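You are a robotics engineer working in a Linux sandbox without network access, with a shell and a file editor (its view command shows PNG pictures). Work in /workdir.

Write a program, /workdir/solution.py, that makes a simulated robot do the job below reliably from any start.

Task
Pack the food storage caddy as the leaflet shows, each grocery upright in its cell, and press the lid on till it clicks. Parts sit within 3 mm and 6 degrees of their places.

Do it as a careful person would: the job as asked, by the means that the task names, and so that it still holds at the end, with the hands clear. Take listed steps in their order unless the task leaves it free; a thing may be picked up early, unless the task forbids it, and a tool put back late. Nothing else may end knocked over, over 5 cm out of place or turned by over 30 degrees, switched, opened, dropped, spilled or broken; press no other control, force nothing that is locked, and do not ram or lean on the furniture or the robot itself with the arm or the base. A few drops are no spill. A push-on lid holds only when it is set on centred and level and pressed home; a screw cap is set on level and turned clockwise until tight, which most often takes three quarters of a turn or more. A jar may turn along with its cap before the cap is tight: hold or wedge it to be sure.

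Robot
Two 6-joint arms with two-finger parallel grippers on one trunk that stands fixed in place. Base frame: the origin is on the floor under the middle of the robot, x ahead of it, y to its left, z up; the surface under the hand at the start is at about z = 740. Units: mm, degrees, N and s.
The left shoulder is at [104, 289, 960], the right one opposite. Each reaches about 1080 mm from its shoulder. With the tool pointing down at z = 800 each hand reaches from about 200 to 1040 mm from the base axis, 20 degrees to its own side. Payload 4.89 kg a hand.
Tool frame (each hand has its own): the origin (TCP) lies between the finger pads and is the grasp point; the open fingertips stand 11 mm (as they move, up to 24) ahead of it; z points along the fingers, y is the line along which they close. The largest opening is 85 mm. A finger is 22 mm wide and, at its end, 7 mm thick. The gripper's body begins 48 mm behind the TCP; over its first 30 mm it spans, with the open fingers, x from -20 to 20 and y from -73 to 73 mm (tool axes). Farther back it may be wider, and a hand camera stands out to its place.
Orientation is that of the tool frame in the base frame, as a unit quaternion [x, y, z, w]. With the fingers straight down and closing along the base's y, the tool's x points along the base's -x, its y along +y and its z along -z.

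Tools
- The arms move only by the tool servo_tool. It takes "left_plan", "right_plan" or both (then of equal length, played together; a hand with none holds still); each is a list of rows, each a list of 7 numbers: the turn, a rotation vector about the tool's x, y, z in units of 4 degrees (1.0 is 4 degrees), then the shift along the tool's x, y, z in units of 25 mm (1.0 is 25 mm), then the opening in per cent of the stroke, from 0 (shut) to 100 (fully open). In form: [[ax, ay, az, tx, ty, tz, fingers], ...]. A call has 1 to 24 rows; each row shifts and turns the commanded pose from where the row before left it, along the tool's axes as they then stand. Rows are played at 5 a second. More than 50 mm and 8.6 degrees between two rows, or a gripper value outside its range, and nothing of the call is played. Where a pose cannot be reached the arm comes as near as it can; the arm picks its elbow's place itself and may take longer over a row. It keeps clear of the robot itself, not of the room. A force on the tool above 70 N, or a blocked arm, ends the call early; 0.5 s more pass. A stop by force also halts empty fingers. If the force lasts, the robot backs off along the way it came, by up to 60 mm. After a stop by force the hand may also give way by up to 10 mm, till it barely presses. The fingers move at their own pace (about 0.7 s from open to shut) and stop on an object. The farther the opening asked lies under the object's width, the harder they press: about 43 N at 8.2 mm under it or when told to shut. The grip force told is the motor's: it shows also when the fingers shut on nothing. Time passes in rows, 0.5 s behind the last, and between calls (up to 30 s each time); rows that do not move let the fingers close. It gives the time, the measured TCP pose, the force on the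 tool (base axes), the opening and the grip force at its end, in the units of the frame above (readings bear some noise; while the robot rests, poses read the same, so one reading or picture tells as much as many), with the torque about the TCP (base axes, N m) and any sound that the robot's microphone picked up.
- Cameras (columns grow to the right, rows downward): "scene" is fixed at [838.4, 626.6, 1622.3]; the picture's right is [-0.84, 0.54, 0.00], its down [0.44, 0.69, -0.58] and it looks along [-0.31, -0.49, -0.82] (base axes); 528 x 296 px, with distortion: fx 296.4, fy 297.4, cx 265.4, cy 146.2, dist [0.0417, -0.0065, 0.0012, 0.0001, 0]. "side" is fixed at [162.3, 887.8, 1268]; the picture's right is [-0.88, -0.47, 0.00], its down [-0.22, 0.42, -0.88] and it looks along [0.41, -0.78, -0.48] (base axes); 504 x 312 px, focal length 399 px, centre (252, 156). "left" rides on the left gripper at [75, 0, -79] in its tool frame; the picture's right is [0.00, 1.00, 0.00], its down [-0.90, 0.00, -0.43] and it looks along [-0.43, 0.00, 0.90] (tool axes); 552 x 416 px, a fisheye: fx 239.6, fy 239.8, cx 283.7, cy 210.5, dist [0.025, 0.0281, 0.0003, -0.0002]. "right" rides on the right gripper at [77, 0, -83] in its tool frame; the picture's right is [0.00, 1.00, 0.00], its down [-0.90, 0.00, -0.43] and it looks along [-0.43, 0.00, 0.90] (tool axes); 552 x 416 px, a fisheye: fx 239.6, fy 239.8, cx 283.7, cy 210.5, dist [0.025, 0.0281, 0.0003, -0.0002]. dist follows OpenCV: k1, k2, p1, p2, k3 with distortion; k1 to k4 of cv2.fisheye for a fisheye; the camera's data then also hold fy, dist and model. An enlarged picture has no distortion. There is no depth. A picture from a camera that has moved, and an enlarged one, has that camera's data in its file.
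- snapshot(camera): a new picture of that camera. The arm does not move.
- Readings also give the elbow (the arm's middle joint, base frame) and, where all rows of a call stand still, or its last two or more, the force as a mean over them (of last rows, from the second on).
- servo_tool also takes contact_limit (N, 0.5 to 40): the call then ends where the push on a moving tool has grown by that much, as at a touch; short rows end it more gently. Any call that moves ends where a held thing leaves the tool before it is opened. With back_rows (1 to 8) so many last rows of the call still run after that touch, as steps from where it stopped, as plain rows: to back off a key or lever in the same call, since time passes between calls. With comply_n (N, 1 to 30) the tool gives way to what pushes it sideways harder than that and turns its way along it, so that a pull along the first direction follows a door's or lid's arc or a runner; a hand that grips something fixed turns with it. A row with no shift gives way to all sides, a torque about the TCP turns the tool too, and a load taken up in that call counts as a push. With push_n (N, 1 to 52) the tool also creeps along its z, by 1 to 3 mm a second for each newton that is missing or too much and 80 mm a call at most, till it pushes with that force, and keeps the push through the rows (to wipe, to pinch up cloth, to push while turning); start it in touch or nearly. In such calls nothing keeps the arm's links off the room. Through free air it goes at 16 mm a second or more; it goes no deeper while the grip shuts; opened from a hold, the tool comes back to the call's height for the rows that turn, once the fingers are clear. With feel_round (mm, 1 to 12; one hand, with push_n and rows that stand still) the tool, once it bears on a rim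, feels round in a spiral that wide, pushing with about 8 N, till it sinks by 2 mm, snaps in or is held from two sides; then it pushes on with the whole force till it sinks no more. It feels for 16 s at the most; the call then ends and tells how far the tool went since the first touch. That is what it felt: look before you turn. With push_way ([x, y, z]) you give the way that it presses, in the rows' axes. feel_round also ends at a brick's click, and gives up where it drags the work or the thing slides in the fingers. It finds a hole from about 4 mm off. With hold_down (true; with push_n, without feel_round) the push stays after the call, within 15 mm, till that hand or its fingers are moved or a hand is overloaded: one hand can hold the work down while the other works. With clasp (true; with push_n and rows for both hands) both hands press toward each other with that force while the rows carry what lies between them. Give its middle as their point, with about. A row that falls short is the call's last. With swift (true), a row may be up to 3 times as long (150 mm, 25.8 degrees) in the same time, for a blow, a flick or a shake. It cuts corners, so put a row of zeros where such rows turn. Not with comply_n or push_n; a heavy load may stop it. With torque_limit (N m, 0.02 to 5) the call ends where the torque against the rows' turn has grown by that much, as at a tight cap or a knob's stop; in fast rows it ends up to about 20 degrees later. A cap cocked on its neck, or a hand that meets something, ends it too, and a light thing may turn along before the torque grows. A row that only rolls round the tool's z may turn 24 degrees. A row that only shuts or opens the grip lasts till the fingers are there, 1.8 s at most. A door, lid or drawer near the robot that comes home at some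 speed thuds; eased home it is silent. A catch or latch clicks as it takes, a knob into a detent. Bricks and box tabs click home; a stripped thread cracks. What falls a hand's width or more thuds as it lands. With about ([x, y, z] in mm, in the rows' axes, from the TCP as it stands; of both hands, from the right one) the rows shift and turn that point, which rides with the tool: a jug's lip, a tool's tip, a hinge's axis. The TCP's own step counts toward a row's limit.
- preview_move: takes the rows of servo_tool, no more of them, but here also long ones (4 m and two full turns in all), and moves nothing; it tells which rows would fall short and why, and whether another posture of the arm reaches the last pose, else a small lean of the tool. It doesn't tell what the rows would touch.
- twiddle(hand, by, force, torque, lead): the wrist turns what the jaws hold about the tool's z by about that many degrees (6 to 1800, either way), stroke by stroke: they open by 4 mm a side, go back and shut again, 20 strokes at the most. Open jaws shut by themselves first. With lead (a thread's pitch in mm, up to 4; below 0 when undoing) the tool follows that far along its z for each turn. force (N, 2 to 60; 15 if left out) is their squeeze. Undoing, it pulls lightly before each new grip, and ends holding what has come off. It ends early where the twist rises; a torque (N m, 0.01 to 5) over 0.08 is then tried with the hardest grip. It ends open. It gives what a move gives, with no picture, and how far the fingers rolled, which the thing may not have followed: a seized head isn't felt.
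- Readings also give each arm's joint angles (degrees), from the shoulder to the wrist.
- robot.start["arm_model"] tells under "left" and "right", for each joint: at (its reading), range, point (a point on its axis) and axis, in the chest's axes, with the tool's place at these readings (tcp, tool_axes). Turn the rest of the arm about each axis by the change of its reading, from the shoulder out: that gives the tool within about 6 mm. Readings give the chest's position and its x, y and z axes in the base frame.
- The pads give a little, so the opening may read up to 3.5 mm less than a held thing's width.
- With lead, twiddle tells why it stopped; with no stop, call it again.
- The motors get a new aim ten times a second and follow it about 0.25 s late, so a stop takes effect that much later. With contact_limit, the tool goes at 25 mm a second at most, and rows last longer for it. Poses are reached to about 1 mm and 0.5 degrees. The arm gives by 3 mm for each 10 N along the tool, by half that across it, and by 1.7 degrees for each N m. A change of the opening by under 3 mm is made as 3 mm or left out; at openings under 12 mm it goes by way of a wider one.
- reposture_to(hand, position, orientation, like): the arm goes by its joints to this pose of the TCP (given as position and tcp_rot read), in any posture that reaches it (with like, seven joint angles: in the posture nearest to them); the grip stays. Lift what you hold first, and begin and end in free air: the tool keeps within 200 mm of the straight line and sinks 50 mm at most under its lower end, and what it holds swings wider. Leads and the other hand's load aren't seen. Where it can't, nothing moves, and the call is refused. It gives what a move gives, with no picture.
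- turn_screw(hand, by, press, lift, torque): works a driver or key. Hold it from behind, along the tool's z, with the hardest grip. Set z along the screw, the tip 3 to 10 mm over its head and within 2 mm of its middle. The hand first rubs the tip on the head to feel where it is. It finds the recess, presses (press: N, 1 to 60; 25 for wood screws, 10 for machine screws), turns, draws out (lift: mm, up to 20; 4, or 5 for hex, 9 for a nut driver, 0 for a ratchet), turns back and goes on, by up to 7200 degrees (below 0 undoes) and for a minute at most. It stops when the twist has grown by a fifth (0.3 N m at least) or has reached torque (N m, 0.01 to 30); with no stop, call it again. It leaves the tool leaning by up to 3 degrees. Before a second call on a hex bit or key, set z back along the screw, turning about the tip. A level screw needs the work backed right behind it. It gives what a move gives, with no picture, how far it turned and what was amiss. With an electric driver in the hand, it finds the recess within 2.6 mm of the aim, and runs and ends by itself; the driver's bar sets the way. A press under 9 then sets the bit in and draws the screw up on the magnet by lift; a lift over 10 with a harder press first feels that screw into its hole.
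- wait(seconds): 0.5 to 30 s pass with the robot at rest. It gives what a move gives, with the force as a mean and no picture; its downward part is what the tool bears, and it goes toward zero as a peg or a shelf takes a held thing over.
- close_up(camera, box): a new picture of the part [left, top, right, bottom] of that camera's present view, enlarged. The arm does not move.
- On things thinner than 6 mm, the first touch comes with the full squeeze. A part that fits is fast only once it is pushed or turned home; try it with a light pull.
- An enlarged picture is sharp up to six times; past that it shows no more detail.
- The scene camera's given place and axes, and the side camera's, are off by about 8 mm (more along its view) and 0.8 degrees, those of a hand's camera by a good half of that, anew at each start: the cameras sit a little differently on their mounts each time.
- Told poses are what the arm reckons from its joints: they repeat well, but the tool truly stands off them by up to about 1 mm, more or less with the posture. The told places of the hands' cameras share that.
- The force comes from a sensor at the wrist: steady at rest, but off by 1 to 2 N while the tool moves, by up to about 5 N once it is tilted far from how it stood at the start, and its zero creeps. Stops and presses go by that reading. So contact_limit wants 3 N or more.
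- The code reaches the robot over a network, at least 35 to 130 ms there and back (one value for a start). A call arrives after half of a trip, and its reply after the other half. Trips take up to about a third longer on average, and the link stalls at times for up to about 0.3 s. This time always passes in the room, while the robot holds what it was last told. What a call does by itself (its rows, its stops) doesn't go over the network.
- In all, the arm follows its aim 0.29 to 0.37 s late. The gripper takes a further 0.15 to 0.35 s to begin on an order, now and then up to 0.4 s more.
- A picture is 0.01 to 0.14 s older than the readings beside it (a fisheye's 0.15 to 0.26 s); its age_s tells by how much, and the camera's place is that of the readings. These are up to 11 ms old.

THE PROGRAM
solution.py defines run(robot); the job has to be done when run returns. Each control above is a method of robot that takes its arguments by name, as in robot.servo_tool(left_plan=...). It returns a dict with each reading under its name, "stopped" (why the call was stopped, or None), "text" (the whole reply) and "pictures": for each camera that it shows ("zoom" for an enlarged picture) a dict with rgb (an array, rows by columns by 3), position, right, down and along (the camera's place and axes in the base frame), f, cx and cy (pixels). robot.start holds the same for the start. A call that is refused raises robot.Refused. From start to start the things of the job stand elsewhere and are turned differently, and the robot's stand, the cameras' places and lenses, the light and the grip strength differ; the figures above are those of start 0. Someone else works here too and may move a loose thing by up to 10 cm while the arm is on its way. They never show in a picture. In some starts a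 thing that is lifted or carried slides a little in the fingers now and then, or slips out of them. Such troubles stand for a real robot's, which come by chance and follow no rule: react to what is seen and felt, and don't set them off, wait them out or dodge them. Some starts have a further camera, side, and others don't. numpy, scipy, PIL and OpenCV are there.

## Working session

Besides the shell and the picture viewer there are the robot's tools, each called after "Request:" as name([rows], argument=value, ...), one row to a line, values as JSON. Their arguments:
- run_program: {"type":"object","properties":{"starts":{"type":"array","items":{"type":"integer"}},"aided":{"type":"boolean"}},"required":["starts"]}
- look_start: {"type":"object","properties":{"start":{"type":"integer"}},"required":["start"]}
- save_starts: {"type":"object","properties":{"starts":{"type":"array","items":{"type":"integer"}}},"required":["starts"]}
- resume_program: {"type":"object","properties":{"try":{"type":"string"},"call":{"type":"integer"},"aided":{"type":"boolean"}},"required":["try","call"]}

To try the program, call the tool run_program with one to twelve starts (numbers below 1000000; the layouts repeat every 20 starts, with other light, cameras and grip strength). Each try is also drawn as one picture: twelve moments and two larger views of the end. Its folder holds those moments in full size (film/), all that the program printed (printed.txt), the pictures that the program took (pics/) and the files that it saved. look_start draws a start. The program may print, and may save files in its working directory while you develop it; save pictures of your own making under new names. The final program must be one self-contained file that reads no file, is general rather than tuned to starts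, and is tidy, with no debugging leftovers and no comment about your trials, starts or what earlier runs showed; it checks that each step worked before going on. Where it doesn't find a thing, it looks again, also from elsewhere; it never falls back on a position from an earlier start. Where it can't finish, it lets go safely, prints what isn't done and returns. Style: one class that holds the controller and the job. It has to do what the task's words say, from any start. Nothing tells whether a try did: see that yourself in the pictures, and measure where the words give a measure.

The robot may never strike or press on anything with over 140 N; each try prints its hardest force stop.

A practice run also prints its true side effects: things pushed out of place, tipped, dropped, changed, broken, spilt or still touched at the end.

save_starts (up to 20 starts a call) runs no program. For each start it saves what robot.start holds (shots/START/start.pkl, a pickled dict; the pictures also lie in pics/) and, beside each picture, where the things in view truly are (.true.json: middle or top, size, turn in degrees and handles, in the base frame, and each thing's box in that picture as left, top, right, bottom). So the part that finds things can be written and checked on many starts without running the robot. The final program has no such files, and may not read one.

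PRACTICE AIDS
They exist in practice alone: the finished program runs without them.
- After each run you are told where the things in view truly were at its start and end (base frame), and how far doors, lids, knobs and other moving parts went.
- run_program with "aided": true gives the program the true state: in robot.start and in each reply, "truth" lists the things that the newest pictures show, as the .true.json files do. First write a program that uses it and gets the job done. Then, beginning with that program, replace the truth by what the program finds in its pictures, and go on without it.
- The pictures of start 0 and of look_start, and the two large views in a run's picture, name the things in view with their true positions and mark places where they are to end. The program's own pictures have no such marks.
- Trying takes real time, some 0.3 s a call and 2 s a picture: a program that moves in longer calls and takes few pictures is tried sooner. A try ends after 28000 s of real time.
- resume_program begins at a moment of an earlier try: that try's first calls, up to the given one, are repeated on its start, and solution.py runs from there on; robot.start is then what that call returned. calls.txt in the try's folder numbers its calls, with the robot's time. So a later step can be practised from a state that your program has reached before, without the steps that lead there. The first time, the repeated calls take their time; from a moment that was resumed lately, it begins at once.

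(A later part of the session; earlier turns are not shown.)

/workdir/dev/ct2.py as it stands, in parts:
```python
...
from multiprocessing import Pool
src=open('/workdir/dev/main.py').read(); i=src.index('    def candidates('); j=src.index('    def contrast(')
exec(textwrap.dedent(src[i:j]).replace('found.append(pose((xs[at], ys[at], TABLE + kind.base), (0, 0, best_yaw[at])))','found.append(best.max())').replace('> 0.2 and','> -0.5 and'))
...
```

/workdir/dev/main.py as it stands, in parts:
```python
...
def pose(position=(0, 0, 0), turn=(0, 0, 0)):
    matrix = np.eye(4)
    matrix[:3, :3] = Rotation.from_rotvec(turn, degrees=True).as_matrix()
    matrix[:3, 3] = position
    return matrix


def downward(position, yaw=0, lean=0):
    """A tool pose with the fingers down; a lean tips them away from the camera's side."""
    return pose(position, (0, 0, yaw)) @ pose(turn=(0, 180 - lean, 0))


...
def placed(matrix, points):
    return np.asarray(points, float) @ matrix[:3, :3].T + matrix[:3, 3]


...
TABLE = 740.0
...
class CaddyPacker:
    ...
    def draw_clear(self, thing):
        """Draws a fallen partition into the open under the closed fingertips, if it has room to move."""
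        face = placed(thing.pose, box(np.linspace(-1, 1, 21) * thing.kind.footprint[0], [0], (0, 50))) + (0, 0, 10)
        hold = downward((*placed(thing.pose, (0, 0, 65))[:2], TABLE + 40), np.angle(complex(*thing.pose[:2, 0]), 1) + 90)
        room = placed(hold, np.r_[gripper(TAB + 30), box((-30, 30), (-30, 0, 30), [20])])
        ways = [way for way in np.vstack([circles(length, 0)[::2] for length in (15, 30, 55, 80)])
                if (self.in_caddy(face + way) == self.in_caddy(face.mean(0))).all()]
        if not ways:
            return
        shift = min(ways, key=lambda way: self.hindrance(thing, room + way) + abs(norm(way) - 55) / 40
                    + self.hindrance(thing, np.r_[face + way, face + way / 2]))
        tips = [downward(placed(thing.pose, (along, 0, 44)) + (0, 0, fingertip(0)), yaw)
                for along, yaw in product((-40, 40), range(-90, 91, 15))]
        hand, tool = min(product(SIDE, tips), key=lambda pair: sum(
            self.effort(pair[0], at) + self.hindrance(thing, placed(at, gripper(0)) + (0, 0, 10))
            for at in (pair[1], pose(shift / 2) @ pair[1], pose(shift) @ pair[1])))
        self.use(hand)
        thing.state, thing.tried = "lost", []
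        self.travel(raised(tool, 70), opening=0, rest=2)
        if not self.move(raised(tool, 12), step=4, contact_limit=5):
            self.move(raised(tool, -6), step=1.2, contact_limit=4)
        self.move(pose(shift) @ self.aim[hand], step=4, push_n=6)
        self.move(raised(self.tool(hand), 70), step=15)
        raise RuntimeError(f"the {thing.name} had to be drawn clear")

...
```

```bash
cd /workdir; cat dev/tail.py; cat dev/ev.sh; cat dev/fin.py; ls runs/022_start49 runs/027_start54
```

```text
# ======== development only
import pickle, traceback, time
np.set_printoptions(suppress=True, precision=2, linewidth=220)
class Dev(CaddyPacker):
    most = 8
    def __init__(s, robot):
        s.f = open('log.txt', 'w'); s.fits = []; s.truth = []; s.calls = 0
        class Wrap:
            start = robot.start; Refused = robot.Refused
            def __getattr__(w, name):
                def call(**kw):
                    r = getattr(robot, name)(**kw); s.calls += 1
                    if r.get('truth'): s.truth = r['truth']; s.watch(r)
                    for k in r:
                        if any(x in k for x in ('sound', 'heard', 'slid', 'slip', 'left the')): s.note('   KEY', k, r[k])
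                    return r
                return call
        super().__init__(Wrap())
    def watch(s, r):
        s.known = getattr(s, 'known', []); s.trace = getattr(s, 'trace', [])
        rd = r if 'left_position' in r else s.reading
        s.trace.append((s.calls, s.hand, s.held and s.held.name, {k: v for k, v in rd.items() if k not in ('pictures', 'text', 'truth', 'arm_model')}, r['truth']))
        JOB = ('storage caddy', 'long partition', 'short partition', 'tomato paste can', 'saltine stack', 'salsa jar', 'caddy lid', 'partition block')
        for t in r['truth']:
            n = t['name']
            if n not in JOB: continue
            c = np.array(t['centre']); old = [o for o in s.known if o['name'] == n]
            if s.held and s.held.name.split()[0] in n and (c[2] > 800 or norm(placed(inv(s.tool(s.hand)), c)) < 75): continue
            d = min([norm(c - o['centre']) for o in old] or [99])
            if d > 5:
                s.known.append(t)
                if s.calls > 50 and not (getattr(s, 'last', None) == n.split()[-1] and s.hand and norm(placed(inv(s.tool(s.hand)), c)) < 75 and not t.get('tilt')): s.note('   MOVED', n, c, 'yaw', t.get('yaw'), 'tilt', t.get('tilt'), 'nearest before %.0f' % d, 'tool at', s.tool(s.hand)[:3, 3])
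        if s.held: s.last = s.held.name.split()[-1]
    def note(s, *a): print('[%d]' % s.calls, *a, file=s.f, flush=True)
    def move(s, goal, **kw):
        try: r = super().move(goal, **kw)
        except RuntimeError:
            s.note('   LOST', goal[:3, 3], s.tool(s.hand)[:3, 3], s.reading['stopped'], s.reading[s.hand + '_gripper_width'], s.reading.get('heard')); raise
        h = s.hand; e = inv(goal) @ s.tool(h); d = s.reading
        s.note('  mv', h[0], goal[:3, 3].round(1), 'yaw %.1f' % yaw_of(goal), {k: v for k, v in kw.items() if k not in ('rest', 'step')} or '', 'e', e[:3, 3].round(1), turn_of(e).round(1), 'F', d[h + '_ft_force'], 'w', d[h + '_gripper_width'], d[h + '_grasp_force'], 't', d['clock'], 'STOP ' + r if r else '')
        if r: s.note('   TEXT', ' | '.join(l for l in d['text'].split('\n') if not l.startswith(('left_', 'right_', 'chest', 'clock')) and 'joints allow' not in l)[:600])
        return r
    def fit(s, view, kind, guess, spread, outlines, solids=(), **kw):
        at, sup = super().fit(view, kind, guess, spread, outlines, solids, **kw)
        name = [n for n, k in KINDS.items() if k is kind]; name = name[0] if name else 'other'
        e = inv(guess) @ at; key = name.split()[0]
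        full = {'caddy': 'storage caddy', 'lid': 'caddy lid', 'can': 'tomato paste can', 'jar': 'salsa jar'}.get(name, name)
        tt = [t for t in s.truth if t['name'] == full]; mid = placed(at, (0, 0, kind.height / 2)); tx = ''; tr = None
        if tt:
            tr = min(tt, key=lambda t: norm(np.array(t['centre']) - mid)); tool = view.told @ inv(s.bracket[view.hand])
            tx = 'true-est(tool) %s yaw %.1f tilt %s' % (((np.array(tr['centre']) - mid) @ tool[:3, :3]).round(1), wrapped(tr['yaw'] - yaw_of(at), kind.period or 1e-3), tr.get('tilt'))
        s.note(' FIT', len(s.fits), name, 'HELD' if s.held and s.held.kind is kind else '', 'sup %.2f' % sup, 'd', e[:3, 3].round(1), turn_of(e).round(1), 'at', at[:3, 3].round(1), tx)
        s.fits.append(dict(view={k: v for k, v in vars(view).items() if k not in ('held', 'clear')}, name=name, guess=guess, spread=spread, outlines=outlines, solids=[(w, vars(k), m) for w, k, m in solids], at=at, sup=sup, truth=tr, held=bool(s.held and s.held.kind is kind), kw=kw))
        return at, sup
    def plan(s, thing, target, *a, **kw):
        p = super().plan(thing, target, *a, **kw)
        s.note(' plan', thing.name, thing.pose[:2, 3], '->', target[:2, 3], 'cost %.2f' % p.cost, *((p.hand, 'take %.0f' % yaw_of(p.take), 'lean %.0f' % np.degrees(np.arcsin(p.grip[0, 2]))) if p.cost < 1e9 else ()))
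        return p
    def search(s, thing):
        s.nsearch = getattr(s, 'nsearch', 0) + 1
        s.note('SEARCH', thing.name, thing.pose[:3, 3])
        if s.nsearch > s.most: raise TimeoutError('too many searches')
        try: super().search(thing)
        finally: s.note('SEARCHED', thing.name, thing.state, s.versus(thing, thing.pose))
    def versus(s, thing, at):
        mid = placed(at, (0, 0, thing.kind.height / 2)); full = {'lid': 'caddy lid', 'can': 'tomato paste can', 'jar': 'salsa jar'}.get(thing.name, thing.name)
        tt = [t for t in s.truth if t['name'] == full]; t = min(tt, key=lambda t: norm(t['centre'] - mid)) if tt else None
        return '%s tilt %.0f' % (mid.round(0), np.degrees(np.arccos(np.clip(at[2, 2], -1, 1)))) + (' err %s true tilt %s' % ((t['centre'] - mid).round(0), t.get('tilt')) if t else '')
    def locate(s, thing, views, middle, half):
        at, score = super().locate(thing, views, middle, half)
        s.located = getattr(s, 'located', []) + [dict(name=thing.name, at=at, score=score, middle=middle, half=half, views=[{k: x for k, x in vars(v).items() if k not in ('held', 'colours', 'clear')} for v in views], known=[(o.name, o.pose) for o in s.others(thing)], rack=s.rack.pose, truth=s.truth)]
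        s.note(' LOCATE', len(s.located) - 1, thing.name, '%.2f' % score, s.versus(thing, at)); return at, score
    def plan_retrieval(s, thing, target):
        p = super().plan_retrieval(thing, target)
        if p.cost < 1e9:
            g = inv(p.at) @ p.tool
            s.note(' RETRIEVE', thing.name, 'cost %.1f' % p.cost, p.hand, 'tilt %.0f' % tilt_of(p.tool), 'roll %.0f' % s.wrist(p.hand, p.tool).roll, 'grip', g[:3, 3].round(0), g[:3, 2].round(2), 'gape', p.gape, 'skew %.0f' % tilt_of(inv(p.at) @ thing.pose), 'tight %.1f' % s.tightness(s.others(thing) + [s.rack], p.swept))
        return p
    def hand_over(s, thing):
        s.note(' HANDOVER'); super().hand_over(thing); s.note(' HANDED', s.versus(thing, s.tool(s.hand) @ inv(thing.grip)))
    def show_held(s):
        before = s.held.grip; super().show_held(); e = before @ inv(s.held.grip)
        s.note(' SHOWN', 'change', e[:3, 3].round(1), turn_of(e).round(1), 'sup %.2f' % s.fits[-1]['sup'], s.versus(s.held, s.tool(s.hand) @ inv(s.held.grip)))
    def make_room(s, plan):
        r = super().make_room(plan)
        if r: s.note('SETBACK (made room)')
        return r
    def lower(s, at):
        r = super().lower(at); s.note('short', r); return r
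    def inspect(s, thing):
        try: super().inspect(thing)
        finally:
            error = inv(s.caddy.pose @ thing.step.seat) @ thing.pose; s.note('RESULT', thing.name, error[:3, 3], turn_of(error))
    def attempt(s, step):
        try: super().attempt(step)
        except s.setbacks as setback: s.note('SETBACK', setback); raise
    def draw_clear(s, thing):
        s.note('SETBACK (draw)'); super().draw_clear(thing); s.note('SETBACK (no way to draw)')
    def review(s):
        s.note('REVIEW'); super().review(); s.note('REVIEWED')
    def save(s):
        pickle.dump(dict(located=getattr(s, 'located', []), trace=getattr(s, 'trace', []), fits=s.fits, mount=s.mount, bracket=s.bracket, table=s.table_colour, views=[{k: v for k, v in vars(w).items() if k not in ('held', 'colours', 'clear')} for w in getattr(s, 'views', [])]), open('fits.pkl', 'wb'))
def run(robot):
    d = Dev(robot)
    try: d.do_job()
    except Exception: d.note(traceback.format_exc()); print(traceback.format_exc()[-300:])
    d.save()
cd /workdir; for r in "$@"; do echo "== $r $(tail -1 $r/printed.txt | cut -c1-70)"; grep -E 'SETBACK|SEARCHED|Error|SLIP|REVIEWED|RETRIEVE|HANDED|SHOWN' $r/log.txt | grep -v 'slipped out' | sed -e 's/partition/p./; s/saltine stack/salt/; s/  */ /g' | cut -c1-130; done
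import sys,pickle,numpy as np,glob
np.set_printoptions(suppress=True,precision=1,linewidth=200)
SE={'long partition':[(0,0)],'short partition':[(-33.5,0),(33.5,0)],'saltine stack':[(0,-33.5),(0,33.5)],'tomato paste can':[(-67,-33.5),(-67,33.5)],'salsa jar':[(67,-33.5),(67,33.5)],'caddy lid':[(0,0)]}
for run in sys.argv[1:]:
    T=pickle.load(open(run+'/fits.pkl','rb'))['trace']
    last={}
    for c,h,held,rd,tr in T:
        for n in {t['name'] for t in tr}:
            l=[t for t in tr if t['name']==n]
            if n in SE and len(l)==len(SE[n]) or n=='storage caddy': last[n]=l
    cad=last['storage caddy'][0]; c=complex(*cad['centre'][:2])
    lp=last['long partition'][0]; yaw=cad['yaw']
    out=[]
    for n,ss in SE.items():
        for t in last.get(n,[]):
            p=(complex(*t['centre'][:2])-c)*np.exp(-1j*np.radians(yaw)); e=min((p-complex(*s) for s in ss),key=abs)
            out.append('%s %.1f%s'%(n.split()[-1][:3] if 'part' not in n else n[:2],abs(e),'(%.1f,%.1f)'%(e.real,e.imag) if abs(e)>2 else '')+('' if t['centre'][2] in(779,787,784,828) else ' z%d'%t['centre'][2])+(' tilt%d'%t['tilt'] if t.get('tilt') else ''))
    print(run[5:],' | '.join(out))
runs/022_start49:
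calls.txt
film
film.png
fits.pkl
log.txt
pics
printed.txt
solution.py

runs/027_start54:
calls.txt
film
film.png
fits.pkl
log.txt
pics
printed.txt
solution.py
```

```bash
cd /workdir; python - <<'E'
p='dev/main.py'; s=open(p).read()
old='''        hold = downward((*placed(thing.pose, (0, 0, 65))[:2], TABLE + 40), np.angle(complex(*thing.pose[:2, 0]), 1) + 90)
'''
new='''        heading = np.degrees(np.arctan2(thing.pose[1, 0], thing.pose[0, 0]))
        hold = downward((*placed(thing.pose, (0, 0, 65))[:2], TABLE + 40), heading + 90)
'''
assert s.count(old)==1
open(p,'w').write(s.replace(old,new))
E
awk 'length>120{print FILENAME": "FNR}' dev/main.py
python -m pyflakes dev/main.py 2>&1 | head
python - <<'E'
import ast,re
s=open('/workdir/dev/main.py').read(); t=ast.parse(s)
names=[n.name for n in ast.walk(t) if isinstance(n,ast.FunctionDef)]+[x.id for n in t.body if isinstance(n,ast.Assign) for x in n.targets if isinstance(x,ast.Name)]
for n in names:
    if len(re.findall(r'\b'+n+r'\b',s))<2: print('unused',n)
for n in ast.walk(t):
    if isinstance(n,(ast.Import,ast.ImportFrom)):
        for a in n.names:
            k=(a.asname or a.name)
            if len(re.findall(r'\b'+k+r'\b',s))<2: print('unused import',k)
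for f in ast.walk(t):
    if isinstance(f,ast.FunctionDef):
        st={x.id for x in ast.walk(f) if isinstance(x,ast.Name) and isinstance(x.ctx,ast.Store)}|{a.arg for a in f.args.args}
        ld={x.id for x in ast.walk(f) if isinstance(x,ast.Name) and isinstance(x.ctx,ast.Load)}
        if st-ld-{'_','self'}: print(f.name,st-ld-{'_','self'})
E
cp dev/main.py dev/main_v9.py; cp dev/main.py solution.py; python -m py_compile solution.py && echo ok; grep -n "open(\|pickle\|truth\|sleep" solution.py
```

```text
python3.13: No module named pyflakes
unused run
unused __init__
ok
```

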